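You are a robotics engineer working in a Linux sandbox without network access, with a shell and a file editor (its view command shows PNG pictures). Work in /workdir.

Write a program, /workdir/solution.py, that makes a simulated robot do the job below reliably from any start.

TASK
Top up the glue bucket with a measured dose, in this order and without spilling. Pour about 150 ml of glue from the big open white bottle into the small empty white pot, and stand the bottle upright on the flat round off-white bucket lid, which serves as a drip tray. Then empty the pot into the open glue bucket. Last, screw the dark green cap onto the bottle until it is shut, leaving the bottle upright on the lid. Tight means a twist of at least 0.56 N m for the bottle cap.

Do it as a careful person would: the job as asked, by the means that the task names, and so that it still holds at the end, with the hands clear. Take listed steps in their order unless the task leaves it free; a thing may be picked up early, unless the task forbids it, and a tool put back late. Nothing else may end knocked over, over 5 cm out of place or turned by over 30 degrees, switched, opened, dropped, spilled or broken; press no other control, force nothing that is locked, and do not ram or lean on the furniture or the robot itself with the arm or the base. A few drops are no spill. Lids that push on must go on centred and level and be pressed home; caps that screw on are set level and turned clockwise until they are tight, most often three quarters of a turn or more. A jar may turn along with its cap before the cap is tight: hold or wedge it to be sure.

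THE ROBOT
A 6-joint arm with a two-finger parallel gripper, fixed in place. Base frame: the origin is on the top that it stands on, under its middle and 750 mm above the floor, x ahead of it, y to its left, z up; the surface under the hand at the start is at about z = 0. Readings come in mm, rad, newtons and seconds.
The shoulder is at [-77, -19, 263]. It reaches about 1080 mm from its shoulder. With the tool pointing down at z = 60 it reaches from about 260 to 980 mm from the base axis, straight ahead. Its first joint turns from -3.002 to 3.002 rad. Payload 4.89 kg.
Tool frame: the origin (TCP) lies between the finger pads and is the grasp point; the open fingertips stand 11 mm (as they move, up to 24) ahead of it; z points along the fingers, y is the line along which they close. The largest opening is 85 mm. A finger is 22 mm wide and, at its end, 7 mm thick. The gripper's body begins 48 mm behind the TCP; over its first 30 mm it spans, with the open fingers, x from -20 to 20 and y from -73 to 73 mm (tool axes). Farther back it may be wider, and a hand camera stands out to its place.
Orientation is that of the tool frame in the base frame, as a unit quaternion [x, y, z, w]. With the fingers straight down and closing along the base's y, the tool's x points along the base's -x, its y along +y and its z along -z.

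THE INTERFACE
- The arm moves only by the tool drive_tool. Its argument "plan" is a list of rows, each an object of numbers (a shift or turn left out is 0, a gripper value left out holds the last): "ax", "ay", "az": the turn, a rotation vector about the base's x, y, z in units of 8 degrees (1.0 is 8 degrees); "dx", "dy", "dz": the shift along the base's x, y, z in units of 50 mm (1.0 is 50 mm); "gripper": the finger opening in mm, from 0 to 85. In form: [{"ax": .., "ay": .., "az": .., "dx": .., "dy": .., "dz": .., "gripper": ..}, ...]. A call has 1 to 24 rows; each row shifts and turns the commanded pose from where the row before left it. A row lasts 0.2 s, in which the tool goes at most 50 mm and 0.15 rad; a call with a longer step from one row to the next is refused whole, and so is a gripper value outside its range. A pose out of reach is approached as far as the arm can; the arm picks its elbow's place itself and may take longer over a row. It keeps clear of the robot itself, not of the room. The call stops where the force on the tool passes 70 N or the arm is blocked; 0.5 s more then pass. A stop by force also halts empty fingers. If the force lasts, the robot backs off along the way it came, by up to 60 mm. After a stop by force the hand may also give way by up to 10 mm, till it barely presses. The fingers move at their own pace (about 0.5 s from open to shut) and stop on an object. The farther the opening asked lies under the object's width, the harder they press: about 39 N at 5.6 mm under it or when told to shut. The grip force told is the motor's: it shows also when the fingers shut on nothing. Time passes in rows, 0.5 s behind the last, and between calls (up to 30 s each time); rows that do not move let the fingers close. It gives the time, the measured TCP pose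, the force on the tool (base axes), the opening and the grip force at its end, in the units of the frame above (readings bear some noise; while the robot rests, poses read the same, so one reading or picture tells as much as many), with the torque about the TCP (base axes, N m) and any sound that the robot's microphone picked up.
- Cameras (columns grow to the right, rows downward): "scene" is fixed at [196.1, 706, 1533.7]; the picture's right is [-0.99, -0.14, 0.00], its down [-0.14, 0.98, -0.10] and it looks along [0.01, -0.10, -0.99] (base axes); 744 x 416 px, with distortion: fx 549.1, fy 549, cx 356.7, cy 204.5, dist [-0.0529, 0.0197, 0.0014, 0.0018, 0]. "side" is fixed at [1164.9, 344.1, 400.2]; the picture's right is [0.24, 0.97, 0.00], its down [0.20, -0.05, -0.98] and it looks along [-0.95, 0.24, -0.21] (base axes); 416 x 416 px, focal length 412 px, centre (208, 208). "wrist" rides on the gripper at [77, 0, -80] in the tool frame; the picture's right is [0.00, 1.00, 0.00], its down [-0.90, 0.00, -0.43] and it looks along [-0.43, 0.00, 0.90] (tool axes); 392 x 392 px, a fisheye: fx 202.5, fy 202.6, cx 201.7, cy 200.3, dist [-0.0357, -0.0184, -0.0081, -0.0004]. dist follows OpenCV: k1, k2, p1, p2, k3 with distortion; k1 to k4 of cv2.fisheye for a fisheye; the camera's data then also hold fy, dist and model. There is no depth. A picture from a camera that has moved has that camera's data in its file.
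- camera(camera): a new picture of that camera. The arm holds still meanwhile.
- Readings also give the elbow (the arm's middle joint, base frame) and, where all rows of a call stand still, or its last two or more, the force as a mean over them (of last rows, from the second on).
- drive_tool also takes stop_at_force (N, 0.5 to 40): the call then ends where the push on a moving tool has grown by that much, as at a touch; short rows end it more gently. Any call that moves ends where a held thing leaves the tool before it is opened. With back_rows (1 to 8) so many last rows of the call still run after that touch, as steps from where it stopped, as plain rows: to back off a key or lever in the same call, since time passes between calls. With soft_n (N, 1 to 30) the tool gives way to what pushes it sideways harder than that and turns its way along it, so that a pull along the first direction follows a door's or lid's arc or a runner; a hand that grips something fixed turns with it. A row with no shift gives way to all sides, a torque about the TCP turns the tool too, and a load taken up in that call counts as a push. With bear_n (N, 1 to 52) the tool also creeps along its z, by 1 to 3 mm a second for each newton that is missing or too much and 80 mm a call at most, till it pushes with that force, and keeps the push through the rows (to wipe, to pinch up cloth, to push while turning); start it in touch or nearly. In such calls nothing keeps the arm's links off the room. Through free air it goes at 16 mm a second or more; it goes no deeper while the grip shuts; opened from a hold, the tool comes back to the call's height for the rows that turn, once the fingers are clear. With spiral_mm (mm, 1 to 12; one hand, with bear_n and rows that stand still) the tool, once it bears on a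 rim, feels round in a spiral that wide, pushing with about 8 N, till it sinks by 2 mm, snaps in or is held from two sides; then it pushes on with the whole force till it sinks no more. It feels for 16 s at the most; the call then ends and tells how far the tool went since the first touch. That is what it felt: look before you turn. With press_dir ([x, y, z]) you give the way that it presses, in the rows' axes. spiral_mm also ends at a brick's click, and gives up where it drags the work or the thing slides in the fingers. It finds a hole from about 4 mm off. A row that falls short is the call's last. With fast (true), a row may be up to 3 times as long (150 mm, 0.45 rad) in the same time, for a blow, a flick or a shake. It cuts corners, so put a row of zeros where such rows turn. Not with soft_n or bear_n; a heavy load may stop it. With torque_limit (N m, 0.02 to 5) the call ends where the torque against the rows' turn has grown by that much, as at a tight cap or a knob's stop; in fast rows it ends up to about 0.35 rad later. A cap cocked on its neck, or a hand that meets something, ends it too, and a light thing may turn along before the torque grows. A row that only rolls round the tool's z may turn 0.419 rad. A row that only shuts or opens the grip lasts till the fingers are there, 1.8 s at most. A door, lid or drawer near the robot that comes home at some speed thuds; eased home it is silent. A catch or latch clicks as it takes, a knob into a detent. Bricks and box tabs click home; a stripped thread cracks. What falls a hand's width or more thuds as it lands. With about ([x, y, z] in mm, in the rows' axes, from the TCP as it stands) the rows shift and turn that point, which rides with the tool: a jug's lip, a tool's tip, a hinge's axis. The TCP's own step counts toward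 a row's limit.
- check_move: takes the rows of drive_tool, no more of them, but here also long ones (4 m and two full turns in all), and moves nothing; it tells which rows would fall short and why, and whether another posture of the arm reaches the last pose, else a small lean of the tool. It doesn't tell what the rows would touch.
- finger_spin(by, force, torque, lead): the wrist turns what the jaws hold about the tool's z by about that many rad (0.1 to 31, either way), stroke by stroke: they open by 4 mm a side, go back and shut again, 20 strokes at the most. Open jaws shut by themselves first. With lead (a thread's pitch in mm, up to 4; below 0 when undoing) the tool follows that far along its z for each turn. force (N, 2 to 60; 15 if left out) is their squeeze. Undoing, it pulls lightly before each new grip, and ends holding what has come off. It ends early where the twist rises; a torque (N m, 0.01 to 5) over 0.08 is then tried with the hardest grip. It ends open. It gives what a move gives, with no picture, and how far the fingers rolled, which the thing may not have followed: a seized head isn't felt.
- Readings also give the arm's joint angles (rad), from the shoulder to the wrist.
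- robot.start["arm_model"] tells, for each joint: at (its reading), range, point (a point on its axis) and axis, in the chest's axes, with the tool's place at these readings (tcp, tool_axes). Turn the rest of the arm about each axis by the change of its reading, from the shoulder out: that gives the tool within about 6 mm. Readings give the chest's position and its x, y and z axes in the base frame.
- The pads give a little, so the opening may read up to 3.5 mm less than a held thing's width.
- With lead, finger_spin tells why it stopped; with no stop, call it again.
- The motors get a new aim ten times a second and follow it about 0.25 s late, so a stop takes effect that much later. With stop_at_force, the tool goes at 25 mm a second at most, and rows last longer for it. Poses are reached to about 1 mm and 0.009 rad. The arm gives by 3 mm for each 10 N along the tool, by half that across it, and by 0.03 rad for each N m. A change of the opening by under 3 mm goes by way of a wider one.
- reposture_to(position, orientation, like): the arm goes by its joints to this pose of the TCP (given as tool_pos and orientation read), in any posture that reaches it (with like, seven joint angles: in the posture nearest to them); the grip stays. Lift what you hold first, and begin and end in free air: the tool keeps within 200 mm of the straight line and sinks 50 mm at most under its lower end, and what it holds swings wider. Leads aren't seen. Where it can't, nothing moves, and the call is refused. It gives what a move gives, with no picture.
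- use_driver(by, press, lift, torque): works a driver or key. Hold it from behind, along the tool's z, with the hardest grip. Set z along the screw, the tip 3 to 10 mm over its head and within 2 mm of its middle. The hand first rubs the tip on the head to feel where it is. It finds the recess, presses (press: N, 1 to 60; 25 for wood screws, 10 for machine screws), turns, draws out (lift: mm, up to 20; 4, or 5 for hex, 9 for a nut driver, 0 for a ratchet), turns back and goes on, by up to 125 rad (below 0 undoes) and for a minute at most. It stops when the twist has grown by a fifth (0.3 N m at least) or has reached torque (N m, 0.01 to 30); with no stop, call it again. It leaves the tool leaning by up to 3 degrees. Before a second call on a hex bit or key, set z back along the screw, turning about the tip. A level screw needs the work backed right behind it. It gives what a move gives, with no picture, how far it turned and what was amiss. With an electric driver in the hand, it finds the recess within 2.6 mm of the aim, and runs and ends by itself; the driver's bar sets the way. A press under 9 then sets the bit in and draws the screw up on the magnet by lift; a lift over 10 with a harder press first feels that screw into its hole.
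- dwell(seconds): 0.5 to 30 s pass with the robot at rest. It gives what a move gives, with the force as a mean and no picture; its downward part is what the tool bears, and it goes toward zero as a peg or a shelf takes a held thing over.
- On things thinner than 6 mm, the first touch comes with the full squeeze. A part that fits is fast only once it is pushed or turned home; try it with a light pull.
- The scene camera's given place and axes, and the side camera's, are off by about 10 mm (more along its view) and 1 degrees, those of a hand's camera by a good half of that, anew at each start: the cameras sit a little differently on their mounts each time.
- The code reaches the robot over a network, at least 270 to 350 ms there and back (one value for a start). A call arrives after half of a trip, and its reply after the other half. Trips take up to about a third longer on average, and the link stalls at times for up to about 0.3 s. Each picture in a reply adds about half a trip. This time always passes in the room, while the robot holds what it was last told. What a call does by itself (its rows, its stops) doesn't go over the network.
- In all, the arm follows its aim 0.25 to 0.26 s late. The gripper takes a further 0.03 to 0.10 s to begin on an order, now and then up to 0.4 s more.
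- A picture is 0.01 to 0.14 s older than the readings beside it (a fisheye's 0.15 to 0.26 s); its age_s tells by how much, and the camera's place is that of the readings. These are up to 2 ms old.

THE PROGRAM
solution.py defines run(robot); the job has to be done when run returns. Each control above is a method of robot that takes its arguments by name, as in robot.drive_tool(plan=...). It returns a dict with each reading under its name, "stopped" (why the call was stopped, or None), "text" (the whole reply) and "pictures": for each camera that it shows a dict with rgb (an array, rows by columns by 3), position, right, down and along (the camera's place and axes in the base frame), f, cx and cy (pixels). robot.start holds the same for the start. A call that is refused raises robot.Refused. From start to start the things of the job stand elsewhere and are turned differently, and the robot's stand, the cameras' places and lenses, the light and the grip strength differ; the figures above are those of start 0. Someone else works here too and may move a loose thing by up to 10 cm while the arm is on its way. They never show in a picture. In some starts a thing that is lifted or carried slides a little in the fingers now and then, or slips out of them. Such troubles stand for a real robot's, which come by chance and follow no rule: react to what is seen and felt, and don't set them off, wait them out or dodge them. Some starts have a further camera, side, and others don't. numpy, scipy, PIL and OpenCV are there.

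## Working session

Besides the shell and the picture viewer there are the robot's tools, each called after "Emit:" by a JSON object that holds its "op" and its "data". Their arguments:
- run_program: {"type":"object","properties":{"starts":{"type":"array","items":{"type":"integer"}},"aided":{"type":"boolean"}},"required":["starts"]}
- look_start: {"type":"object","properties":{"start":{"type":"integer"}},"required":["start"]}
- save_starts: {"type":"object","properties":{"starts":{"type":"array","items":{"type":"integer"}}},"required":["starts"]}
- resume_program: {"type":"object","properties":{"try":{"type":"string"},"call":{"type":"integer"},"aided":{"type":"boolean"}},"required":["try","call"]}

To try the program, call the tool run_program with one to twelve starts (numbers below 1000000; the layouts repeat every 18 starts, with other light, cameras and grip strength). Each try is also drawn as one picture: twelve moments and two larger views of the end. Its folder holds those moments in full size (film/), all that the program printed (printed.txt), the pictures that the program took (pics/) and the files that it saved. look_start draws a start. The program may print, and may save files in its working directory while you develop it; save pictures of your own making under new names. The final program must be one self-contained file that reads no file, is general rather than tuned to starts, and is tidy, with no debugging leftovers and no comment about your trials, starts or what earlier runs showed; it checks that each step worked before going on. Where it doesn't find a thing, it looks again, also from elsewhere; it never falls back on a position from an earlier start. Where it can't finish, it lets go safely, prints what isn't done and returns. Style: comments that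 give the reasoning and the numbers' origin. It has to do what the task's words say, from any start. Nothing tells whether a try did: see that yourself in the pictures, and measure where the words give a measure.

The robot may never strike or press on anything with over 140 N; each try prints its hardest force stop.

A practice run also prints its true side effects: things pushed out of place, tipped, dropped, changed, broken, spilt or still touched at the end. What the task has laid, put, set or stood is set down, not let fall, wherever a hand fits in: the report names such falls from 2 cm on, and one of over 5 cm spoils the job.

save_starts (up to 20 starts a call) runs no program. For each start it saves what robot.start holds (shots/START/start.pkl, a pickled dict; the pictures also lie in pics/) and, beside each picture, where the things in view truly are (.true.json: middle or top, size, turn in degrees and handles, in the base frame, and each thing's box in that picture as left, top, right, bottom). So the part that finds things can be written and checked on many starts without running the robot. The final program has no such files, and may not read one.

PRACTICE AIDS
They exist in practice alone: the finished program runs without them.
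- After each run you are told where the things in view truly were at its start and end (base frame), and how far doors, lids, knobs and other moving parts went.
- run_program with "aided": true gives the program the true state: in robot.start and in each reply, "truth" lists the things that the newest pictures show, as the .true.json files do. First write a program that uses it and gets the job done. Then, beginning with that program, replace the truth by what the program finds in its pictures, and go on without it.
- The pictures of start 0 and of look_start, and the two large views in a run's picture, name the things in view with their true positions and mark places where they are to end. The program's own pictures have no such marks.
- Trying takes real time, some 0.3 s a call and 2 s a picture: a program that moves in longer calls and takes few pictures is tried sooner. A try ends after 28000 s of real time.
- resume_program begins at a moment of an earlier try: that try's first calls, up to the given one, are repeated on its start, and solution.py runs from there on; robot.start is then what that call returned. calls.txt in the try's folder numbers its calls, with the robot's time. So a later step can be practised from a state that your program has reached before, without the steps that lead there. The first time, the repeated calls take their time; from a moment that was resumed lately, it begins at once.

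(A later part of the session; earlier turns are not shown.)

```bash
cd /workdir/src; cat p3_world.py
```

```text
# ------------------------------------------------------------------- world

CELL = 15.0
CLUTTER_TOP = 375.0  # the stacks of card are up to 360 mm high
FOAM_HEIGHT = 30.0
# Balls round the arm's links, in the order of forward().
LINK_RADII = np.array([60, 60, 65, 60, 45, 45, 45, 60, 60, 60.0])


def arm_balls(q, opening):
    """Middles (n, m, 3) and radii (m) of balls that cover the arm and the hand.
    The hand's follow the gripper's given sizes and the camera's place."""
    p, R, links = forward(q)
    hand = [(0, 0, -95, 44), (0, 0, -140, 44), (0, 0, -190, 46), (77, 0, -92, 30), (45, 0, -115, 28)]
    for side in (-1, 1):
        hand += [(0, side * (opening / 2 + 4), 12 - opening / 8, 12), (0, side * (opening / 2 + 14), -22, 17),
                 (0, side * (opening / 5 + 35), -58, 22)]
    hand = np.array(hand, float)
    middles = p[:, None] + hand[:, :3] @ np.swapaxes(R, 1, 2)
    return np.concatenate([links, middles], 1), np.append(LINK_RADII, hand[:, 3])


class World:
    """Where the job's things stand, and how high the clutter round them is."""

    def __init__(self):
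        self.places = {}
        self.mounts = np.zeros((2, 6))  # of the scene camera and of the wrist camera
        self.cells = grid(SHOULDER, 1150, CELL)
        self.levels = np.arange(CELL, CLUTTER_TOP + 1, CELL)
        self.votes = np.zeros((2, len(self.levels)) + self.cells.shape[:2])
        self.foam = []
        self.bench = None  # the edges of an area that is known to be bench
        self.set_heights(np.where(level_gap(self.cells, SHOULDER) > 200, CLUTTER_TOP, 0))

    def view(self, picture):
        return View(picture, self.mounts[int(picture.get("model") == "fisheye")])

    def others(self, thing):
        return [(other, place) for other, place in self.places.items() if other is not thing]

    def under(self, foot):
        """The point of the bench or the lid that is under `foot`."""
        return foot * FLAT + (level_gap(foot, self.places[LID]) < LID.radius) * LID.height * UP

    def put(self, thing, foot):
        self.places[thing] = foot * FLAT if thing is LID else self.under(foot)

    def even(self, thing, foot):
        """Whether a thing would stand level under `foot`."""
        return (level_gap(foot, self.places[LID]) < LID.radius - thing.radius - 5
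                or self.ground(thing.radius + 8, thing)(foot[None])[0] == 0)

    def calibrate(self, sightings):
        """Find the cameras' mounts and the things' places that make all
        sightings (view, thing, ray) agree. Turned round on the wrist, a camera's
        error turns along, which tells it from an error of a place."""
        things = list(dict.fromkeys(thing for _, thing, _ in sightings))
        spread = np.array([[12, 12, 25, 0.02, 0.02, 0.02], [5, 5, 5, 0.01, 0.01, 0.01]])  # as the maker says

        def misfit(x):
            self.mounts = x[:12].reshape(2, 6)
            self.places.update(zip(things, np.pad(x[12:].reshape(-1, 2), ((0, 0), (0, 1)))))
            errors = [(self.mounts / spread).ravel()]
            for view, thing, ray in sightings:
                view.correct(self.mounts[int(view.fisheye)])
                seen = view.on_level(ray, thing.rings[0][0])
                errors.append((seen - self.places[thing])[:2] / (0.25 * view.footprint(seen)))
            return np.concatenate(errors)

        guess = np.concatenate([self.mounts.ravel()] + [self.places[thing][:2] for thing in things])
        misfit(optimize.least_squares(misfit, guess, loss="soft_l1", x_scale="jac").x)

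    def carve(self, view, q):
        """Let a view vote for each block of space on whether it is card, which
        is orange to brown. A block that shows anything else from some side is
        air, unless the arm or one of the things hides it there."""
        middles, radii = arm_balls(q[None], 85)
        balls = list(zip(middles[0], radii + 15))[:len(LINK_RADII) if view.fisheye else None]
        for thing, place in self.places.items():
            balls += [(place + z * UP, thing.radius + 12) for z in np.arange(thing.height - 30, 20, -30)]
        depth = np.full(view.rgb.shape[:2], np.inf, np.float32)
        for middle, radius in sorted(balls, key=lambda ball: -norm(ball[0] - view.place)):
            if view.local(middle)[2] > radius:
                cv2.circle(depth, view.pixels(middle)[0].astype(int).tolist(), int(radius / view.footprint(middle)),
                           float(norm(middle - view.place)), -1)
        rgb = cv2.GaussianBlur(view.rgb, (0, 0), 1.0)
        red, blue = rgb[..., 0], rgb[..., 2]
        warmth, lit = (red - blue) / (red + blue + 10), red > 70
        card = warmth > np.median(warmth[lit]) + 0.17  # card is 0.25 to 0.5 over the bench, its tape 0.1
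        look = np.float32(np.dstack([card, lit & ~ndimage.binary_dilation(card, iterations=3), depth]))
        for level, z in enumerate(self.levels):
            uv, seen = view.pixels(self.cells + z * UP)
            found = cv2.remap(look, uv, None, cv2.INTER_NEAREST)
            seen &= norm(self.cells + z * UP - view.place, axis=-1) < found[..., 2]
            self.votes[:, level] += np.moveaxis(found[..., :2], -1, 0) * seen
        # The foam strip is told by being much whiter than the bench beside it.
        white, seen = view.whiteness(self.cells + FOAM_HEIGHT * UP)
        self.foam.append(np.where(seen, ndimage.white_tophat(white, 6), np.nan))

    def settle(self):
        """Turn the votes into heights."""
        card, air = self.votes
        solid = card >= 4 * air
        # Card doesn't float: nearly all blocks under a solid one are solid too.
        borne = np.cumsum(~solid, 0) <= self.levels[:, None, None] / CELL / 8
        heights = ((solid & borne & (card > 0)) * self.levels[:, None, None]).max(0)
        # Flat orange wrappers leave thin spikes: nothing under 45 mm wide is tall.
        heights = np.maximum(ndimage.grey_opening(heights, 3), np.minimum(heights, 10))
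        foam = np.ma.masked_invalid(self.foam)
        foam = (foam.count(0) > 1) & (np.ma.median(foam, 0).filled(0) > 0.25)
        foam = ndimage.binary_opening(foam, np.ones((2, 2)))
        for thing, place in self.places.items():
            away = norm(self.cells - place, axis=-1) - thing.radius
            heights = np.where(away > 10, heights, 0)
            foam &= away > 30
        heights = np.maximum(heights, FOAM_HEIGHT * foam)
        # The robot's own foot plate.
        on_plate = (abs(self.cells[..., 0]) < 150) & (abs(self.cells[..., 1]) < 175)
        self.set_heights(np.where(on_plate, 110, heights))
        # Bench and floor look alike, but between the things and the robot there is bench.
        self.bench = ConvexHull([(0, 0)] + [place[:2] for place in self.places.values()]).equations

    def off_bench(self, points):
        """How far points may lie beyond the bench's edge."""
        return np.maximum((points[:, :2] @ self.bench[:, :2].T + self.bench[:, 2]).max(1), 0)

    def set_heights(self, heights):
        self.heights = heights
        levels = np.arange(0, 600, CELL)[:, None, None]
        self.distances = ndimage.distance_transform_edt(levels >= np.where(heights > 20, heights + 1, 0), CELL)

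    def cell_of(self, points):
        return np.moveaxis((points - self.cells[0, 0])[..., :2] / CELL, -1, 0)

    def ground(self, radius, thing=None):
        """A function that gives the height of the highest thing under a disc,
        leaving out `thing`."""
        disc = norm(grid((0, 0), radius, CELL), axis=-1) <= radius
        heights = ndimage.grey_dilation(self.heights, footprint=disc)

        def height(points):
            under = ndimage.map_coordinates(heights, self.cell_of(points), order=0, mode="nearest")
            for other, place in self.others(thing):
                near = level_gap(points, place) < radius + other.radius
                under = np.maximum(under, near * (place[2] + other.height))
            return under

        return height

    def rooms(self, q, opening, thing=None):
        """For each posture, the least gap in mm between the arm and all but
        `thing`; far below zero if the arm can't take it."""
        possible = ((q > JOINT_LOW + 0.03) & (q < JOINT_HIGH - 0.03)).all(1)
        q = np.nan_to_num(q)
        middles, radii = arm_balls(q, opening)
        gaps = ndimage.map_coordinates(self.distances, [middles[..., 2] / CELL, *self.cell_of(middles)],
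                                       order=1, mode="nearest") - CELL / 2
        for other, place in self.others(thing):
            beside = level_gap(middles, place) - other.radius
            above = middles[..., 2] - place[2] - other.height
            gaps = np.minimum(gaps, np.hypot(np.maximum(beside, 0), np.maximum(above, 0)))
        gaps = np.minimum(gaps, middles[..., 2]) - radii
        gaps[:, -6:][middles[:, -6:, 2] < 60] = np.inf  # the fingers may come down to the bench
        # A post stands behind the robot. By check_move, the elbow meets it when
        # the shoulder leans back farther than this, for these base angles.
        post = q[:, 1] - np.interp(q[:, 0], [0.4, 0.5, 0.6, 0.8, 1.0, 1.2, 1.35, 1.45],
                                   [-0.75, -0.48, -0.41, -0.32, -0.29, -0.32, -0.38, -0.75])
        # Joints race near the stretched elbow and the straight wrist, and the
        # folded elbow brings the hand near the robot. 100 mm to the rad rates
        # that like a gap.
        awkward = np.min([q[:, 2] - 0.1, 2.9 - q[:, 2], 1.3 - abs(q[:, 4] - np.pi / 2)], 0)
        return np.where(possible, np.min([gaps.min(1), UPPER_ARM * post, 100 * awkward], 0), -1000)

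    def room(self, q, opening, thing=None):
        """The least room over a run of postures, which must not leap."""
        return -1000 if abs(np.diff(q, axis=0)).max(initial=0) > 1 else self.rooms(q, opening, thing).min()
```

```bash
cd /workdir/src; cat p4_arm.py p5_plan.py
```

```text
# --------------------------------------------------------------------- arm

GIVE = 0.3  # mm for each N on a hand that points down, at the least; far out it is twice that


class Trouble(Exception):
    """A step did not work; it may be tried again from a safe state."""


class Arm:
    """The robot's controls in terms of poses. Rows count from the commanded
    pose, which `aim` follows."""

    def __init__(self, robot):
        self.robot = robot
        self.read(robot.start)
        self.aim = self.pose

    def read(self, reply):
        self.pose = Pose(np.array(reply["tool_pos"], float), Rotation.from_quat(reply["orientation"]).as_matrix())
        self.q = np.array(reply["joint angles"])[MOVING]
        self.width = reply["grip_width"]
        self.force = np.array(reply.get("mean force", reply["force"]))
        self.torque = np.array(reply["ft_torque"])

    def attempt(self, poses, opening=None, **options):
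        """One row for each pose. Gives why the arm stopped early, or None."""
        for first in range(0, len(poses), 24):
            rows = poses[first:first + 24]
            plan = []
            for a, b in zip([self.aim] + rows, rows):
                step = np.append(turn_between(a.R, b.R) / rad(8), (b.p - a.p) / 50)
                plan.append(dict(zip(("ax", "ay", "az", "dx", "dy", "dz"), step.round(6).tolist())))
            if opening is not None:
                plan[0]["gripper"] = float(opening)
            try:
                reply = self.robot.drive_tool(plan=plan, **options)
            except self.robot.Refused as refusal:
                return "the move was refused: %s" % refusal
            self.read(reply)
            stopped, self.aim = reply["stopped"], rows[-1]
            if not stopped and (norm(self.pose.p - self.aim.p) > 15 + 2.5 * GIVE * norm(self.force)
                                or norm(turn_between(self.pose.R, self.aim.R)) > 0.12):
                stopped = "the arm fell short"
            if stopped:
                self.aim = self.pose
                return stopped
        return None

    def follow(self, poses, opening=None, **options):
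        stopped = self.attempt(poses, opening, **options)
        if stopped:
            raise Trouble(stopped)

    def go(self, pose, step=45.0):
        self.follow(line(self.aim, pose, step))

    def retreat(self, pose, step=25.0):
        """Go on through a stop: fingers that spring back are taken for a lost hold."""
        for _ in range(3):
            if not self.attempt(line(self.aim, pose, step)):
                break

    def settle(self, pose, step=20.0):
        """Go to a pose, then take out the millimetre or two by which it is missed."""
        self.go(pose, step)
        self.aim = self.pose
        self.go(pose)

    def touch(self, pose, force, step=5.0):
        """Go toward a pose until something pushes back. Tells whether it did."""
        stopped = self.attempt(line(self.aim, pose, step), stop_at_force=force)
        if stopped and "as much as was asked" not in stopped:
            raise Trouble(stopped)
        return bool(stopped)

    def push(self, force, roll=0.0):
        """Bend the arm nearer to a straight push down, and roll the hand meanwhile.
        Still rows give a mean force, but a twist would creep away during them."""
        aim = self.aim.shifted((self.force - force * UP) * GIVE).rolled(roll)
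        self.follow(line(self.aim, aim, 3) + [aim] * (0 if roll else 3))

    def grip(self, opening):
        self.attempt([self.aim], opening)

    def rest(self, seconds):
        self.read(self.robot.dwell(seconds=seconds))

    def picture(self, camera):
        return self.robot.camera(camera=camera)["pictures"][camera]


def joint_path(corners):
    """Joint angles along straight lines between corners, close enough for rows."""
    path = []
    for a, b in zip(corners, corners[1:]):
        if path and (a == b).all():
            continue
        count = 8
        for _ in range(3):
            q = np.linspace(a, b, count + 1)
            p, R, _ = forward(q)
            longest = max(norm(np.diff(p, axis=0), axis=1).max() / 45,
                          norm(turn_between(R[:-1], R[1:]), axis=1).max() / 0.135)
            count = max(int(np.ceil(count * longest)), 1)
        path.append(np.linspace(a, b, count + 1)[1:])
    return np.vstack(path)


def poses_of(path):
    return [Pose(p, R) for p, R, _ in zip(*forward(path))]
# ---------------------------------------------------------------- planning

MARGIN = 6.0  # least gap round the arm's balls, which are generous themselves
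STAND_OFF = 110.0  # from so far back the wrist camera has a grip's place in its middle
LIFT = 19.0  # things are carried this low, so that one that slips out stays upright
HEADINGS = rad(np.arange(0, 360, 10.0))


class Grip(NamedTuple):
    """How a thing is held by a hand that points toward some heading."""
    thing: Thing
    lean: float  # of the fingers toward the heading
    bank: float  # of the hand about the heading
    left: float  # TCP from the thing's axis
    over: float  # TCP from the thing's foot
    opening: float  # on the way in and out
    width: float  # read when it is held
    girth: float  # radius to keep free round the thing while it is carried

    def pose(self, foot, toward):
        return Pose(foot + self.left * heading(toward + np.pi / 2) + self.over * UP,
                    turn(self.bank * heading(toward)) @ leaning(toward, self.lean))

    def stance(self, pose):
        """The reverse: the held thing's foot and the heading."""
        plain = self.pose(np.zeros(3), 0.0)
        turned = pose.R @ plain.R.T
        return pose.p - turned @ plain.p, bearing(turned[:, 0])

    def room(self, world, poses):
        return world.room(solve(poses), self.width, self.thing)

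    def room_to_take(self, world, foot, toward):
        pose = self.pose(foot, toward)
        return world.room(solve(line(pose.backed(STAND_OFF + 20), pose, 20)), self.opening, self.thing)


# The bottle is wider than the gripper opens, so it is held by its 22 mm long
# neck. Leaning 60 degrees, the pads' lower edge just clears the shoulder.
NECK_GRIP = Grip(BOTTLE, rad(60), 0.0, 0.0, 232.5, 85, 38, 62)
# So is the pot. Its wall, which slopes by 0.1 rad, is pinched at one side, where
# the inner finger stays out of the glue as it runs to the lip.
WALL_GRIPS = [Grip(POT, rad(45), -0.1 * side, 49.5 * side, 82, 36, 7, 67) for side in (1, -1)]
# Shut on the cap, the fingertips stand 22 mm ahead of the TCP, 2 mm over the bench.
CAP_GRIP = Grip(CAP, 0.0, 0.0, 0.0, 24, 70, 43.6, 60)
# Close beside something tall, the hand has to lean away from it.
CAP_GRIPS = [CAP_GRIP] + [CAP_GRIP._replace(lean=rad(lean), over=26.5) for lean in (30, -30)]

# A kilogram of glue would twist the bottle's neck out of the fingers, so it is
# tipped over the bucket's rim as a rest, with its foot 50 mm deep in the bucket.
REST = 87.0  # the rim's inner radius
FOOT_IN_BUCKET = 140.0
POUR_REACH = 293.0  # bucket to pot: the mouth ends 275 mm out, and the stream falls a little ahead
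STEEPEST = 94.0  # degrees
POT_TILT = 110.0  # degrees; the pot's lower wall then slopes down by 26


def bottle_over(bucket, toward):
    """The foot of the bottle as it hangs in the bucket's mouth, 20 mm clear of the rim."""
    return bucket + (REST - BOTTLE.radius - 20) * heading(toward) + FOOT_IN_BUCKET * UP


def bottle_tipped(bucket, toward, degrees):
    ahead = heading(toward)
    upright = NECK_GRIP.pose(bottle_over(bucket, toward) + 20 * ahead, toward)
    rim = bucket + REST * ahead + BUCKET.height * UP
    return [upright.turned(np.cross(UP, ahead) * rad(d), rim) for d in degrees]


def pot_over(bucket, toward):
    """The pot's foot before it is tipped: its far lip is 10 mm past the
    bucket's middle, and it is 31 mm over the rim, in case it slides."""
    return bucket + (10 - POT.radius) * heading(toward) + (BUCKET.height + 31) * UP


def pot_tipped(grip, bucket, toward, degrees):
    """The pot turns about its far lip, which sinks as the pot's foot rises."""
    foot = pot_over(bucket, toward)
    lip = foot + POT.radius * heading(toward) + POT.height * UP
    return [grip.pose(foot, toward).turned(np.cross(UP, heading(toward)) * rad(d), lip)
            .shifted(-POT.height * (1 - max(np.cos(rad(d)), 0.1)) * UP) for d in degrees]


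def cap_turning(middle, toward, side):
    """The hand's poses as it turns the cap by a quarter about the line between the
    pads. It leans from 55 to -35 degrees, as its body and its camera allow. The
    cap sits by the fingertips' corner that is lowest when it lies flat: `side` is
    -1 where it begins flat, and 1 where it ends flat."""
    leans = [leaning(toward, lean) for lean in rad(np.linspace(55, -35, 13))]
    return [Pose(middle - R @ (6.5 * side, 0, 17.5), R) for R in leans]


def plan_travel(world, start, goal):
    """Postures for the empty hand from one posture to another. The arm is
    raised at either end, so that the hand crosses over all that someone might
    move meanwhile, and farther where the way isn't free."""
    def raised(q):
        by = np.array([0, 0.1, 0.2, 0.3, 0.4, 0.55, 0.75, 1.0])
        shoulder = np.minimum(by, max(q[1] + 0.2, 0))  # farther back than -0.2 rad is the post
        options = q - np.outer(shoulder, [0, 1, -1, 0, 0, 0]) - np.outer(by, [0, 0, 1, 1, 0, 0])
        return list(enumerate(options[forward(options)[0][:, 2] > BOTTLE.height + 45]))

    need = min(MARGIN, world.room(start[None], 85) - 1)
    for (_, up), (_, down) in sorted(product(raised(start), raised(goal)), key=lambda pair: pair[0][0] + pair[1][0]):
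        path = joint_path([start, up, down, goal])
        if world.room(path, 85) >= need:
            return path
    return None


def carrying_height(world, grip, girth, feet):
    """Over tall things, 12 mm more allow for a slide in the fingers."""
    ground = world.ground(girth, grip.thing)(feet)
    return ground + LIFT + 12 * (ground > 50)


def plan_route(world, grip, start, goal):
    """The cheapest way to carry a thing from one stance (foot, heading) to
    another: short, roomy, and round what is in the way rather than over it.
    A heading of None is free. Gives the cost, the feet and the headings."""
    (first, first_toward), (last, last_toward) = start, goal
    along = bearing(last - first)
    steps = max(round(level_gap(first, last) / 30), 1)
    side = 8  # nodes, 30 mm apart, beside the straight way and beyond its ends
    lengthwise = np.concatenate([np.arange(-side, 0) * 30.0, np.linspace(0, level_gap(first, last), steps + 1),
                                 level_gap(first, last) + np.arange(1, side + 1) * 30.0])
    a, b, towards = np.meshgrid(lengthwise, np.arange(-side, side + 1) * 30.0,
                                HEADINGS + (last_toward or 0), indexing="ij")
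    nodes, towards = np.arange(a.size).reshape(a.shape), towards.ravel()
    feet = first * FLAT + np.outer(a, heading(along)) + np.outer(b, heading(along + np.pi / 2))
    feet[:, 2] = carrying_height(world, grip, grip.girth + 10, feet)
    q = solve(grip.pose(feet, towards))
    rooms = world.rooms(q, grip.width, grip.thing)
    toll = feet[:, 2] / LIFT + (25 / np.maximum(rooms, MARGIN)) ** 2 + world.off_bench(feet) / 30
    toll[rooms <= MARGIN] = np.inf

    def ends(candidates, foot, toward):
        """Cost of beginning or ending with each heading."""
        if toward is not None:
            return np.where(abs(wrap(towards[candidates] - toward)) < rad(5.01), 1.0, np.inf)
        room = np.array([grip.room_to_take(world, foot, t) for t in towards[candidates]])
        return np.where(room > MARGIN, 6000 / np.maximum(room, MARGIN), np.inf)

    firsts, lasts = nodes[side, side], nodes[side + steps, side]
    source = nodes.size
    edges = [(np.full(len(firsts), source), firsts, ends(firsts, first, first_toward))]
    for step in product((-1, 0, 1), repeat=3):
        if step > (0, 0, 0):  # each pair of neighbours once; only the headings wrap round
            one, other = nodes[1:-1, 1:-1].ravel(), np.roll(nodes, step, (0, 1, 2))[1:-1, 1:-1].ravel()
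            swing = abs(q[one] - q[other]).max(1)
            cost = (np.hypot(level_gap(feet[one], feet[other]), 80 * swing)) * (toll[one] + toll[other]) / 2
            edges.append((one, other, np.where(swing < 0.8, cost, np.inf)))
    one, other, cost = (np.concatenate(part) for part in zip(*edges))
    use = np.isfinite(cost)
    graph = sparse.csr_matrix((cost[use], (one[use], other[use])), shape=(source + 1, source + 1))
    costs, before = dijkstra(graph, directed=False, indices=source, return_predecessors=True)
    costs = costs[lasts] + ends(lasts, last, last_toward)
    way = [lasts[costs.argmin()]]
    if np.isinf(costs.min()):
        return np.inf, None, None
    while before[way[0]] != source:
        way.insert(0, before[way[0]])
    return costs.min(), feet[way] * FLAT, np.unwrap(towards[way])


def along_route(world, grip, start, feet, towards):
    """Poses from a stance along a route, with its corners rounded. The thing
    rises before a step and sinks after it."""
    track = np.column_stack([feet, towards])
    track[1:-1] = (track[:-2] + 2 * track[1:-1] + track[2:]) / 4
    track[0] = *(start[0] * FLAT), start[1]
    feet, towards = track[:, :3], track[:, 3]
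    heights = carrying_height(world, grip, grip.girth, feet)
    poses = [grip.pose(*start)]
    for k in range(1, len(track)):
        level = max(heights[k - 1], heights[k]) * UP
        for pose in (grip.pose(feet[k - 1] + level, towards[k - 1]), grip.pose(feet[k] + level, towards[k])):
            if norm(pose.p - poses[-1].p) > 0.01 or norm(pose.R - poses[-1].R) > 0.001:
                poses += line(poses[-1], pose, 31, 0.1)
    return poses[1:]


def pour_room(world, toward):
    """How much room there is for pouring from the bucket's rim toward a heading."""
    bucket = world.places[BUCKET]
    under = bucket + np.linspace(0, POUR_REACH, 12)[:, None] * heading(toward)
    if (ndimage.map_coordinates(world.heights, world.cell_of(under), order=0) > FOOT_IN_BUCKET).any():
        return -1000
    above = NECK_GRIP.pose(bottle_over(bucket, toward) + 80 * UP, toward)
    return NECK_GRIP.room(world, [above] + bottle_tipped(bucket, toward, np.linspace(0, STEEPEST, 24)))


def plan_pour(world):
    """The pot's place for the pour: on bare bench, where the arm has most room."""
    towards = rad(np.arange(0, 360, 3.0))
    spots = world.places[BUCKET] + POUR_REACH * heading(towards)
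    tight, wide = (world.ground(POT.radius + gap, POT)(spots) for gap in (13, 35))
    near_lid = level_gap(spots, world.places[LID]) < LID.radius + POT.radius + 10
    options = []
    for k in np.flatnonzero((tight <= 10) & ~near_lid):  # 10 mm: flat wrappers, bearable but not liked
        room = pour_room(world, towards[k])
        if room >= MARGIN:
            options.append((min(room, 40) - 1.5 * tight[k] - 0.5 * min(wide[k], 16), k))
    if not options:
        raise Trouble("no free place for the pot beside the bucket")
    return spots[max(options)[1]]


def plan_emptying(world):
    """The roomiest few grips and stances for tipping the pot into the bucket."""
    bucket = world.places[BUCKET]
    clutter = world.ground(POT.radius + 20, POT)
    options = []
    for grip, toward in product(WALL_GRIPS, HEADINGS):
        foot = pot_over(bucket, toward)
        room = grip.room(world, pot_tipped(grip, bucket, toward, np.linspace(0, POT_TILT, 20)))
        if room >= MARGIN and clutter(foot[None])[0] <= foot[2] - 20:
            options.append((room, grip, (foot, toward)))
    options.sort(key=lambda option: -option[0])
    return [option[1:] for option in options[:8] if option[0] >= min(0.6 * options[0][0], 25)]


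def plan_turning(world):
    """The nearest place on bare bench where the cap can be turned over, and the
    heading for it. Where it lies already, less room will do."""
    here = world.places[CAP]
    spots = grid(here, 300, 30).reshape(-1, 3)
    spots = spots[(world.ground(85, CAP)(spots) == 0) & (world.off_bench(spots) == 0)]
    options = [(spot, 20) for spot in spots[level_gap(spots, here).argsort()]]
    if world.ground(60, CAP)(here[None])[0] == 0:
        options.insert(0, (here, MARGIN))
    for spot, need in options:
        room, toward = max((min(CAP_GRIP.room(world, cap_turning(spot + 10 * UP, toward, -1)),
                                CAP_GRIP.room_to_take(world, spot, toward)), toward) for toward in HEADINGS)
        if room > need:
            return spot, toward
    raise Trouble("no room to turn the cap over")
```

```bash
cd /workdir/src; cat p6_hand.py
```

```text
# ---------------------------------------------------- looking and handling

class Worker:
    """Finding, taking, carrying and setting down."""

    def __init__(self, robot):
        self.arm = Arm(robot)
        self.world = World()
        self.first_scene = (robot.start["pictures"]["scene"], self.arm.q)
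        self.held = None  # the Grip in use
        self.trail = []  # the poses through which the held thing has come

    def look(self, camera="wrist"):
        return self.world.view(self.arm.picture(camera))

    def travel(self, pose, opening=85):
        self.travel_to(solve([pose])[0], opening)

    def travel_to(self, q, opening=85):
        path = None if np.isnan(q).any() else plan_travel(self.world, self.arm.q, q)
        if path is None:
            raise Trouble("no free way for the hand")
        self.arm.aim = self.arm.pose
        self.arm.follow(poses_of(path), opening)

    def glide(self, pose):
        """A short move, with or without a thing, that may roll the hand far."""
        q = solve([self.arm.aim, pose])
        path = None if np.isnan(q).any() else joint_path(q)
        if path is None or self.world.room(path, self.arm.width, CAP) < 0:
            raise Trouble("no room to turn the hand")
        (self.carry if self.held else self.arm.follow)(poses_of(path))

    def survey(self):
        """Find the five things, calibrate the cameras and map the clutter."""
        scene = self.world.view(self.first_scene[0])
        hint = search([scene], LID, SHOULDER * FLAT, 1100, 3.5)[0]
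        # From 540 mm up, four quarter turns of the hand show all within 500 mm.
        for swing in (0, 0.5, -0.5, 1.1, -1.1):
            toward = np.clip(wrap(bearing(hint - SHOULDER) + swing), -1.4, 2.9)
            spot = SHOULDER * FLAT + 600 * heading(toward)
            q = solve([Pose(spot + 540 * UP, leaning(toward))])[0]
            shots = []
            for q[5] in np.array([-3, -1, 1, 3]) * np.pi / 4 * (1 if self.arm.q[5] < 0 else -1):
                self.travel_to(q)
                shots.append((self.look(), self.arm.q))
            sightings = self.find_all([view for view, _ in shots], scene, spot)
            if sightings:
                break
        else:
            raise Trouble("the things of the job are not all to be seen")
        shots += [(scene, self.first_scene[1]), (self.look("scene"), self.arm.q)]
        # Two more views from over the bucket show the room round it.
        for pose in self.over(BUCKET, 290):
            self.travel(pose)
            shots.append((self.look(), self.arm.q))
            sightings += self.sightings([shots[-1][0]], THINGS)
        self.world.calibrate(sightings)
        for view, q in shots:
            self.world.carve(self.world.view(view.picture), q)
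        self.world.settle()

    def find_all(self, views, scene, spot):
        """Each thing found improves the calibration, which sharpens the search
        for the next. Gives the sightings, or None if a thing is missing."""
        world = self.world
        world.places.clear()
        sightings = []
        for thing in THINGS:
            if sightings:
                world.places[thing], _ = search(views, thing, spot, 560, 3.5, world.others(thing))
            else:  # the views don't agree well enough yet to be laid over each other
                world.places[thing] = np.median([search([v], thing, spot, 450, 4)[0] for v in views], 0)
            seen = self.sightings(views + [scene], [thing])
            if len(seen) < 2:
                print("Looking for the %s from elsewhere." % thing.name)
                world.places.clear()
                return None
            sightings += seen
            world.calibrate(sightings)
            for view in views:
                view.correct(world.mounts[1])
        return sightings

    def sightings(self, views, things):
        found = []
        for view, thing in product(views, things):
            place, score = search([view], thing, self.world.places[thing], 25 if view.fisheye else 50, 2.5)
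            fit = best_fit(view, thing, place)
            if score > 0.35 and fit.share > 0.6:
                found.append((view, thing, view.local(fit.place + thing.rings[0][0] * UP)))
        return found

    def over(self, thing, height):
        """Two poses over a thing, with the camera on opposite sides of it."""
        out = (self.world.places[thing] - SHOULDER) * FLAT
        z = self.world.places[thing][2] + thing.height + height
        # Any nearer, the elbow meets the post; any farther, it is stretched.
        radius = np.clip(norm(out), 430, np.interp(z, [90, 240, 330, 400, 550], [905, 880, 850, 815, 700]))
        place = SHOULDER * FLAT + radius * out / norm(out) + z * UP
        towards = bearing(out) + np.array([1, -1]) * np.pi / 2
        poses = [Pose(place - 35 * heading(toward), leaning(toward)) for toward in towards]
        return sorted(poses, key=lambda pose: abs(solve([pose])[0, 5] - self.arm.q[5]))

    def spot(self, thing, view, reach=130, share=0.45):
        """Where a view shows at least a share of a thing's outline near its last place, or None."""
        place, score = search([view], thing, self.world.places[thing], reach, 2.5, self.world.others(thing))
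        fit = best_fit(view, thing, place)
        # Dark gaps and the bottle's mouth look half like the cap, but are fainter or of another size.
        alike = score > (0.55 if thing is CAP else 0.3) and abs(fit.radius / thing.rings[0][1] - 1) < 0.13
        return fit.place if alike and fit.share > share else None

    def seek(self, thing):
        """Find a thing that isn't to be seen from where the hand is."""
        print("Looking for the %s from elsewhere." % thing.name)
        for height, reach in ((200, 150), (290, 300), (400, 450)):
            for pose in self.over(thing, height):
                try:
                    self.travel(pose)
                except Trouble:
                    continue
                for camera in ("wrist", "scene"):
                    place = self.spot(thing, self.look(camera), reach, 0.6)
                    if place is not None:
                        return place
        raise Trouble("the %s isn't to be seen standing anywhere near" % thing.name)

    def locate(self, thing):
        """Look where a thing stands now."""
        place = self.spot(thing, self.look())
        self.world.put(thing, self.seek(thing) if place is None else place)
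        return self.world.places[thing]

    def measure(self, thing):
        """Place a thing that the hand is over to a millimetre: what is left of
        the camera's error cancels between views from opposite sides."""
        places = []
        for pose in self.over(thing, 55):
            self.glide(pose)
            places.append(self.spot(thing, self.look(), share=0.5))
            if places[-1] is None:
                raise Trouble("the %s isn't to be seen under the hand" % thing.name)
        self.world.places[thing] = np.mean(places, 0)
        return self.world.places[thing]

    def review(self, things):
        """Check on things from where the hand is. One that is hidden counts as
        unmoved; one that has been moved calls for a new plan."""
        views = [self.look(), self.look("scene")]
        moved = []
        for thing in things:
            places = [place for view in views if (place := self.spot(thing, view, share=0.65)) is not None]
            if places and level_gap(np.array(places), self.world.places[thing]).min() > 9:
                self.world.put(thing, places[0])
                moved.append(thing.name)
        return moved

    def expect(self, things):
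        moved = self.review(things)
        if moved:
            raise Trouble("the %s has been moved" % " and the ".join(moved))

    def take(self, options):
        """Grasp a thing for the cheapest of the options (grip, goal stance).
        Gives that goal and the poses that lead to it."""
        world, thing = self.world, options[0][0].thing
        foot = world.places[thing]
        plans = [(*plan_route(world, grip, (foot, None), goal), grip, goal) for grip, goal in options]
        for _, feet, towards, grip, goal in sorted(plans, key=lambda plan: plan[0]):
            if feet is not None and grip.room(world, along_route(world, grip, (foot, towards[0]), feet, towards)) > 2:
                self.approach(grip, towards[0])
                self.grasp(grip, towards[0])
                return goal, along_route(world, grip, self.stance(), feet, towards)
        raise Trouble("no way to take and carry the %s" % thing.name)

    def approach(self, grip, toward):
        """Bring the open fingers near a thing, looking twice on the way."""
        world, thing = self.world, grip.thing
        foot = world.places[thing]
        stand_off = grip.pose(foot, toward).backed(STAND_OFF)
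        self.travel(stand_off, grip.opening)
        self.expect([other for other, _ in world.others(thing)])
        for _ in range(2):
            place = self.spot(thing, self.look())
            if place is None or level_gap(place, foot) > 15:
                self.arm.go(stand_off)
                world.put(thing, self.seek(thing) if place is None else place)
                raise Trouble("the %s isn't where it was" % thing.name)
            world.put(thing, place)
            self.arm.settle(grip.pose(place, toward).backed(55))

    def grasp(self, grip, toward):
        arm, name = self.arm, grip.thing.name
        pose = grip.pose(self.world.places[grip.thing], toward)
        self.held, self.trail = grip, []
        if arm.touch(pose, 6, 15):
            if grip.thing is not CAP or norm(arm.pose.p - pose.p) > 9:
                raise Trouble("the fingers met something on their way to the %s" % name)
            pose = arm.pose.backed(3)  # a fingertip is on something flat beside the cap
        arm.settle(pose)
        arm.grip(0)
        if not self.holding():
            raise Trouble("the fingers have not got the %s" % name)
        self.trail = [pose]

    def holding(self):
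        return self.held is not None and abs(self.arm.width - self.held.width) < 4

    def stance(self):
        return self.held.stance(self.arm.aim)

    def carry(self, poses):
        """Move the held thing through poses, and note how far it came."""
        try:
            self.arm.follow(poses)
        finally:
            if poses:
                gaps = [norm(pose.p - self.arm.aim.p) + 100 * norm(pose.R - self.arm.aim.R) for pose in poses]
                self.trail += poses[:np.argmin(gaps) + 1]
        if not self.holding():
            raise Trouble("the %s has slipped" % self.held.thing.name)

    def back_out(self, whole=False):
        """Take the held thing back along its trail till it is low over even
        ground, or the whole way."""
        poses = []
        while len(self.trail) > 1:
            poses += line(poses[-1] if poses else self.arm.aim, self.trail.pop(), 31, 0.1)
            if not whole and self.can_stand(poses[-1]):
                self.trail.append(poses[-1])
                break
        self.arm.follow(poses)

    def can_stand(self, pose):
        foot = self.held.stance(pose)[0]
        return foot[2] < LIFT + 11 and self.world.even(self.held.thing, foot)

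    def check_slide(self):
        """Feel for the ground under the held thing. A heavy one creeps down in
        the fingers by 4 mm and bends the arm by 2; more is a slide."""
        carried, (foot, toward) = self.arm.aim, self.stance()
        if self.arm.touch(self.held.pose(self.world.under(foot) + 9 * UP, toward), 4, 3):
            raise Trouble("the %s has slid down in the fingers" % self.held.thing.name)
        self.arm.go(carried)

    def set_down(self):
        """Lower the held thing till it stands, and let go of it."""
        arm = self.arm
        foot, _ = self.stance()
        if not arm.touch(arm.aim.shifted(-(foot[2] + 8) * UP), 4, 3):
            raise Trouble("the %s met no ground" % self.held.thing.name)
        arm.go(arm.aim.shifted(-1.5 * UP))  # the rest of its weight, at 0.3 mm for each N
        self.release()

    def release(self):
        arm, grip = self.arm, self.held
        self.world.put(grip.thing, self.stance()[0])
        self.held = None
        if arm.width < 2:  # what has slipped out may stand right beside the fingers
            arm.retreat(arm.aim.shifted(40 * UP))
        arm.grip(grip.opening)
        arm.retreat(arm.aim.backed(STAND_OFF))
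        self.locate(grip.thing)

    def let_go(self):
        """After trouble: set down what is held, if need be where it was taken
        from, and draw the hand back."""
        for whole in (False, True, True):
            try:
                if self.held and self.trail and self.arm.width > self.held.width / 2:
                    self.back_out(whole)
                    self.set_down()
                elif self.held:
                    self.release()
            except Trouble as trouble:
                print("Trouble in letting go: %s." % trouble)
```

```bash
cd /workdir/src; cat p7_job.py
```

```text
# --------------------------------------------------------------------- job

DOSE = 150.0  # ml
ENOUGH = 139.0  # a tip is sure only to 7 ml, so a smaller one would bring the dose no nearer
NEWTONS_PER_ML = 0.01354  # sodium silicate glue, by the label: 1.38 g/ml
# A brisk tip, held for 1.8 s, lets out 0.52 of the glue that stands over the
# mouth's lower edge. That is 43 ml for each degree beyond the brink.
BRINK = 84.9  # degrees, for the bottle as it is filled
ML_PER_DEGREE = 43.0
SHARE_PER_TIP = 0.52
EMPTY_POT = 0.3  # N

CAP_SHUT = 13.0  # mm that the cap sinks over the mouth: 10 till its thread takes, then 3 in 260 degrees
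SCREWING = 20.0  # N; about half of what makes the cap slide in the fingers
TIGHT = 0.56  # N m
# There is no second hand to hold the bottle, so it is wedged against the lid:
# its foot bears 0.0085 N m for each N on it. Its own 9 N and a push just under
# the robot's stop at 70 N make that 0.64 N m.
WEDGE = 66.0
TIP_OPENING, TIP_REACH = 24.0, 23.5  # the fingertips then stand near the cap's edge, so far ahead of the TCP


class Job(Worker):
    """The steps of the job. Each can be begun again after trouble."""

    def __init__(self, robot):
        super().__init__(robot)
        self.full_weight = None
        self.poured = 0.0
        self.brink = BRINK
        self.emptied = False
        self.cap_tried = False
        self.cap_shut = False
        self.cap_tight = False

    def weigh(self, seconds):
        """The force reading's grain of 0.5 N averages out to 0.05 N in 12 s."""
        self.arm.rest(seconds)
        return -self.arm.force[2]

    def pour_heading(self):
        """The heading from the bucket to the pot, if the pot stands right for the pour."""
        reach = self.world.places[POT] - self.world.places[BUCKET]
        if abs(norm(reach) - POUR_REACH) < 14 and pour_room(self.world, bearing(reach)) > MARGIN - 3:
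            return bearing(reach)
        return None

    def fetch_pot(self):
        if self.pour_heading() is None:
            spot = plan_pour(self.world)
            self.carry(self.take([(grip, (spot, None)) for grip in WALL_GRIPS])[1])
            self.set_down()

    def fill_pot(self):
        if self.poured > ENOUGH:
            return
        self.fetch_pot()
        toward, bucket = self.pour_heading(), self.world.places[BUCKET]
        if toward is None:
            raise Trouble("the pot doesn't stand where the stream will fall")
        (foot, _), poses = self.take([(NECK_GRIP, (bottle_over(bucket, toward), toward))])
        low = 1 + max([k for k, pose in enumerate(poses) if self.can_stand(pose)], default=0)
        self.carry(poses[:low])
        self.check_slide()
        self.expect([BUCKET, POT])
        self.carry(poses[low:])
        hanging = NECK_GRIP.pose(foot, toward)
        if self.arm.touch(hanging, 6, 15):
            raise Trouble("the bottle met the bucket")
        self.arm.settle(hanging)
        self.dose(bucket, toward, hanging)

    def dose(self, bucket, toward, hanging):
        """Pour in short tips, and weigh the hanging bottle between them."""
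        if self.full_weight is None:
            self.full_weight = self.weigh(16)
        for _ in range(8):
            self.check_aim(bucket + POUR_REACH * heading(toward))
            wanted = min(DOSE - self.poured, 100)
            peak = min(self.brink + (self.poured + wanted / SHARE_PER_TIP) / ML_PER_DEGREE, STEEPEST)
            self.tip_bottle(bucket, toward, peak)
            self.arm.go(hanging, 7)
            self.arm.rest(1)
            before, self.poured = self.poured, (self.full_weight - self.weigh(12)) / NEWTONS_PER_ML
            if self.poured > ENOUGH:
                print("Poured %.0f ml." % self.poured)
                return
            if self.poured - before > 10:
                self.brink = peak - (before + (self.poured - before) / SHARE_PER_TIP) / ML_PER_DEGREE
            else:
                self.brink += 0.7
        raise Trouble("only %.0f ml have come out" % self.poured)

    def check_aim(self, target):
        """No tip without the bottle in hand and the pot in sight under the stream."""
        place = self.spot(POT, self.look())
        if place is None:
            place = self.spot(POT, self.look("scene"), share=0.6)
        if place is not None:
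            self.world.put(POT, place)
        if place is None or level_gap(place, target) > 20:
            raise Trouble("the pot isn't where the stream will fall")
        if not self.holding():
            raise Trouble("the bottle has slipped")

    def tip_bottle(self, bucket, toward, peak):
        """Up to the peak, hold and back out of the flow in one call, so that the
        network's delays don't change the dose."""
        arm = self.arm
        arm.go(bottle_tipped(bucket, toward, [0])[0], 7)
        try:
            arm.follow(bottle_tipped(bucket, toward, np.linspace(0, 45, 13)[1:]))
            arm.follow(bottle_tipped(bucket, toward, [*np.linspace(45, peak, 13)[1:], *[peak] * 9,
                                                      *(peak - 3.7 * np.arange(1, 4))]))
        finally:
            if arm.width > NECK_GRIP.width / 2:
                tilt = np.degrees(norm(turn_between(leaning(toward, NECK_GRIP.lean), arm.aim.R)))
                arm.follow(bottle_tipped(bucket, toward, np.linspace(tilt, 0, int(tilt / 3.7) + 2)[1:]))

    def on_lid(self):
        return level_gap(self.world.places[BOTTLE], self.world.places[LID]) < 40

    def place_on_lid(self):
        """The lid's middle, or a little nearer if the hand can't reach over that."""
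        out = self.world.places[LID] - SHOULDER * FLAT
        return self.world.places[LID] - np.clip(norm(out) - 855, 0, 28) * out / norm(out) + LID.height * UP

    def stand_bottle(self):
        if self.held:
            self.back_out()
            self.check_slide()
        elif self.on_lid():
            return
        else:
            self.carry(self.take([(NECK_GRIP, (self.place_on_lid(), None))])[1])
        for _ in range(3):
            self.review([LID])
            if level_gap(self.stance()[0], self.place_on_lid()) < 5:
                break
            _, feet, towards = plan_route(self.world, NECK_GRIP, self.stance(), (self.place_on_lid(), None))
            if feet is None:
                raise Trouble("no way to the lid with this grip")
            self.carry(along_route(self.world, NECK_GRIP, self.stance(), feet, towards))
        self.set_down()
        self.review([LID])
        if not self.on_lid():
            raise Trouble("the bottle doesn't stand in the lid's middle")

    def empty_pot(self):
        if self.emptied:
            return
        bucket = self.world.places[BUCKET]
        options = plan_emptying(self.world)
        if not options:
            raise Trouble("no room to tip the pot over the bucket")
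        (foot, toward), poses = self.take(options)
        grip = self.held
        self.carry(poses[:1])
        self.expect([BUCKET])
        self.carry(poses[1:])
        self.arm.settle(grip.pose(foot, toward))
        self.carry(pot_tipped(grip, bucket, toward, np.linspace(0, POT_TILT, 25)[1:]))
        for _ in range(8):
            if self.weigh(5) < EMPTY_POT + 0.15:
                break
        else:
            raise Trouble("the pot doesn't run empty")
        self.arm.rest(5)  # the last drops
        self.emptied = True
        self.back_out(whole=True)
        self.set_down()

    def close_bottle(self):
        if self.world.places[CAP][2] < BOTTLE.height / 2:
            self.stand_bottle()
            if self.cap_tried:
                self.right_cap()
            self.cap_tried = True
            self.put_cap_on()
        if not self.cap_shut:
            self.screw_cap()
        if not self.cap_tight:
            self.tighten_cap()
        self.review([LID])
        if level_gap(self.world.places[BOTTLE], self.world.places[LID]) > LID.radius - BOTTLE.radius:
            raise Trouble("the shut bottle doesn't stand wholly on the lid")

    def right_cap(self):
        """A cap that has fallen may lie in a tight place, or either way up. Its
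        hollow is felt more surely than it is seen."""
        arm = self.arm
        self.locate(CAP)
        for _ in range(5):
            spot, toward = plan_turning(self.world)
            if level_gap(spot, self.world.places[CAP]) > 0:
                self.carry(self.take([(grip, (spot, None)) for grip in CAP_GRIPS])[1])
                self.set_down()
                continue
            self.approach(CAP_GRIP, toward)
            foot, above = self.world.places[CAP], arm.aim
            arm.grip(0)
            top_up = arm.touch(CAP_GRIP.pose(foot + CAP.height / 2 * UP, toward), 3, 3)
            arm.go(above)
            arm.grip(CAP_GRIP.opening)
            if top_up:
                return
            print("Turning the cap over.")
            self.turn_cap(foot, toward)
        raise Trouble("the cap doesn't come to lie top up")

    def turn_cap(self, foot, toward):
        """Two quarter turns. Between them the cap stands on its edge, and the
        barely opened fingers keep it from rolling away."""
        arm = self.arm
        flat, on_edge, clear = (foot + z * UP for z in (CAP.height / 2, CAP.radius, 30))
        try:
            arm.go(cap_turning(flat, toward, -1)[0].backed(40))
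            for side, start, end in ((-1, flat, on_edge), (1, on_edge, flat)):
                arm.settle(cap_turning(start, toward, side)[0])
                arm.grip(0)
                arm.follow(cap_turning(clear, toward, side))
                arm.touch(cap_turning(end, toward, side)[-1].shifted(-3 * UP), 3, 2)
                arm.grip(52)
                if side < 0:
                    arm.follow(cap_turning(on_edge, toward, 1)[::-1])
        finally:
            arm.grip(CAP_GRIP.opening)
            arm.retreat(arm.aim.backed(50))
            arm.go(CAP_GRIP.pose(foot, toward).backed(STAND_OFF))
        self.locate(CAP)

    def put_cap_on(self):
        """The mouth is measured first, so that the cap's way is short."""
        hover = self.over(BOTTLE, 55)[0]
        self.travel(hover, CAP_GRIP.opening)
        self.measure(BOTTLE)
        self.carry(self.take([(CAP_GRIP, CAP_GRIP.stance(hover))])[1])
        place = self.spot(BOTTLE, self.look(), share=0.6)
        sure = place is not None and level_gap(place, self.world.places[BOTTLE]) < 4
        for _ in range(3):
            if not sure:
                self.measure(BOTTLE)
            if not self.on_lid():
                raise Trouble("the bottle has been moved off the lid")
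            if self.hook_cap(self.world.places[BOTTLE] + BOTTLE.height * UP):
                return
            sure = False
        raise Trouble("the cap doesn't go over the neck")

    def hook_cap(self, mouth):
        """The cap has only a millimetre of play, and the light bottle follows a cap
        that is rubbed over its rim. So one edge of the cap is dipped beside the
        neck and draws it to the middle; the cap is level again before it sinks to
        the thread. That forgives 4 mm. Tells whether it is left sitting there."""
        arm = self.arm
        toward = self.stance()[1]
        low_side, level = -heading(toward), CAP_GRIP.pose(mouth, toward)
        tilt = np.cross(UP, low_side) * rad(20)
        tilted = level.turned(tilt, mouth).shifted(7.5 * low_side)
        seated = False
        try:
            self.carry(line(arm.aim, tilted.shifted(24 * UP), 20))
            arm.settle(tilted.shifted(16 * UP))
            if arm.touch(tilted.shifted(-10 * UP), 2.5, 2):
                felt = (arm.pose.p - tilted.p) * UP  # takes in a slide of the cap in the fingers
                hooked = tilted.shifted(felt + UP - 10 * low_side)
                arm.follow(line(arm.aim, hooked, 2.5)
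                           + [hooked.turned(-tilt * k / 8, mouth + 16 * low_side - 6 * UP) for k in range(1, 9)])
                arm.go(Pose(level.p * FLAT + arm.aim.p * UP, level.R), 2)
                # The neck takes in 10 mm, of which the tilted cap had gone 0 to 4.
                seated = arm.touch(level.shifted(felt - 16 * UP), 3, 2) and (level.p + felt - arm.pose.p)[2] > 3
        finally:
            if seated or not self.holding():  # a cap that has slipped out here is looked for on the neck first
                self.world.places[CAP], self.held = mouth - CAP_SHUT * UP, None
                arm.grip(CAP_GRIP.opening)
            arm.retreat(Pose(arm.aim.p * FLAT + (level.p[2] + 30) * UP, arm.aim.R), 10)
        return self.held is None

    def cap_on_bottle(self):
        """The foot of the cap on the bottle, measured anew."""
        world = self.world
        if level_gap(self.arm.pose.p, world.places[CAP]) > 60:
            self.travel(self.over(CAP, 55)[0], CAP_GRIP.opening)
        try:
            world.put(BOTTLE, self.measure(CAP))
        except Trouble:
            if self.spot(BOTTLE, self.look(), share=0.6) is not None:  # its mouth is bare
                world.put(CAP, world.places[CAP])
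                self.cap_shut = False
            raise
        return world.places[CAP]

    def upright_at(self, foot):
        """The hand's pose for a cap at `foot`, at the hand's present heading."""
        return CAP_GRIP.pose(foot, CAP_GRIP.stance(self.arm.aim)[1])

    def screw_cap(self):
        """Turn the cap till the bottle turns along. With the push on it, that
        takes 0.25 N m, while the thread drags with 0.07."""
        arm = self.arm
        foot = self.cap_on_bottle()
        for _ in range(3):
            above = self.upright_at(foot + 30 * UP)
            arm.go(above)
            arm.follow([above.rolled(back) for back in np.linspace(0, -2.75 - arm.q[5], 16)[1:]])  # the wrist turns 3 rad either way
            try:
                arm.settle(self.upright_at(foot + 2 * UP))
                arm.grip(0)
                for roll in [0] * 2 + [0.69] * 8:
                    if abs(arm.width - CAP_GRIP.width) > 4:
                        raise Trouble("the fingers have not got the cap")
                    arm.push(SCREWING, roll)
                    if arm.torque[2] > 0.16:
                        self.cap_shut = True
                        return
            finally:
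                arm.retreat(arm.pose, 4)  # takes off the push
                arm.grip(CAP_GRIP.opening)
                arm.retreat(self.upright_at(foot + 30 * UP))
        raise Trouble("the cap doesn't shut")

    def tighten_cap(self):
        """The cap would slide through the fingers under the wedging push, so the
        fingertips push and turn on its top."""
        arm = self.arm
        pose = Pose(self.cap_on_bottle() + (CAP.height + TIP_REACH) * UP, arm.aim.R)
        arm.grip(TIP_OPENING)
        try:
            arm.settle(pose.shifted(12 * UP))
            if not arm.touch(pose.shifted(-6 * UP), 3, 2):
                raise Trouble("the fingertips met no cap")
            if arm.pose.p[2] > pose.p[2] + 2.5:
                self.cap_shut = False
                raise Trouble("the cap stands too high")
            for force in (18, 36, 54):  # by steps, so that side forces don't rock the bottle
                arm.push(force)
            twists = [self.twist_cap() for _ in range(4)]
            while len(twists) < 8 and np.mean(sorted(twists)[-3:]) < TIGHT + 0.02:
                twists.append(self.twist_cap())
        finally:
            arm.retreat(Pose(pose.p + 8 * UP, arm.pose.R), 5)
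            arm.grip(CAP_GRIP.opening)
            arm.retreat(Pose(pose.p + 30 * UP, arm.aim.R))
        twist = np.mean(sorted(twists)[-3:])  # a single reading has a grain of 0.025 N m
        if twist < TIGHT + 0.02:
            raise Trouble("the cap took only %.2f N m" % twist)
        self.cap_tight = True
        print("Tightened the cap with %.2f N m." % twist)

    def twist_cap(self):
        """Turn by 5 degrees under the full push. Gives the twist that is left a
        quarter of a second later, which is a tenth under its peak."""
        arm = self.arm
        for _ in range(8):
            arm.push(WEDGE)
            if arm.width > TIP_OPENING + 6.5:  # the push alone spreads them by 4 mm
                raise Trouble("a fingertip is sliding off the cap")
            if arm.force[2] > WEDGE - 3:
                break
        arm.follow(line(arm.aim, arm.aim.rolled(0.09), angle=0.031))
        return arm.torque[2]


def run(robot):
    job = Job(robot)
    steps = [("find the things", job.survey),
             ("pour 150 ml into the pot", job.fill_pot),
             ("stand the bottle on the lid", job.stand_bottle),
             ("empty the pot into the bucket", job.empty_pot),
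             ("screw the cap on tight", job.close_bottle)]
    for number, (what, step) in enumerate(steps):
        for _ in range(12):
            try:
                step()
                break
            except Trouble as trouble:
                print("Trouble while trying to %s: %s." % (what, trouble))
                job.let_go()
        else:
            print("Not done: %s." % "; ".join(what for what, _ in steps[number:]))
            return
    job.arm.attempt(line(job.arm.aim, job.arm.aim.backed(60)), 85)
    print("Done.")
```

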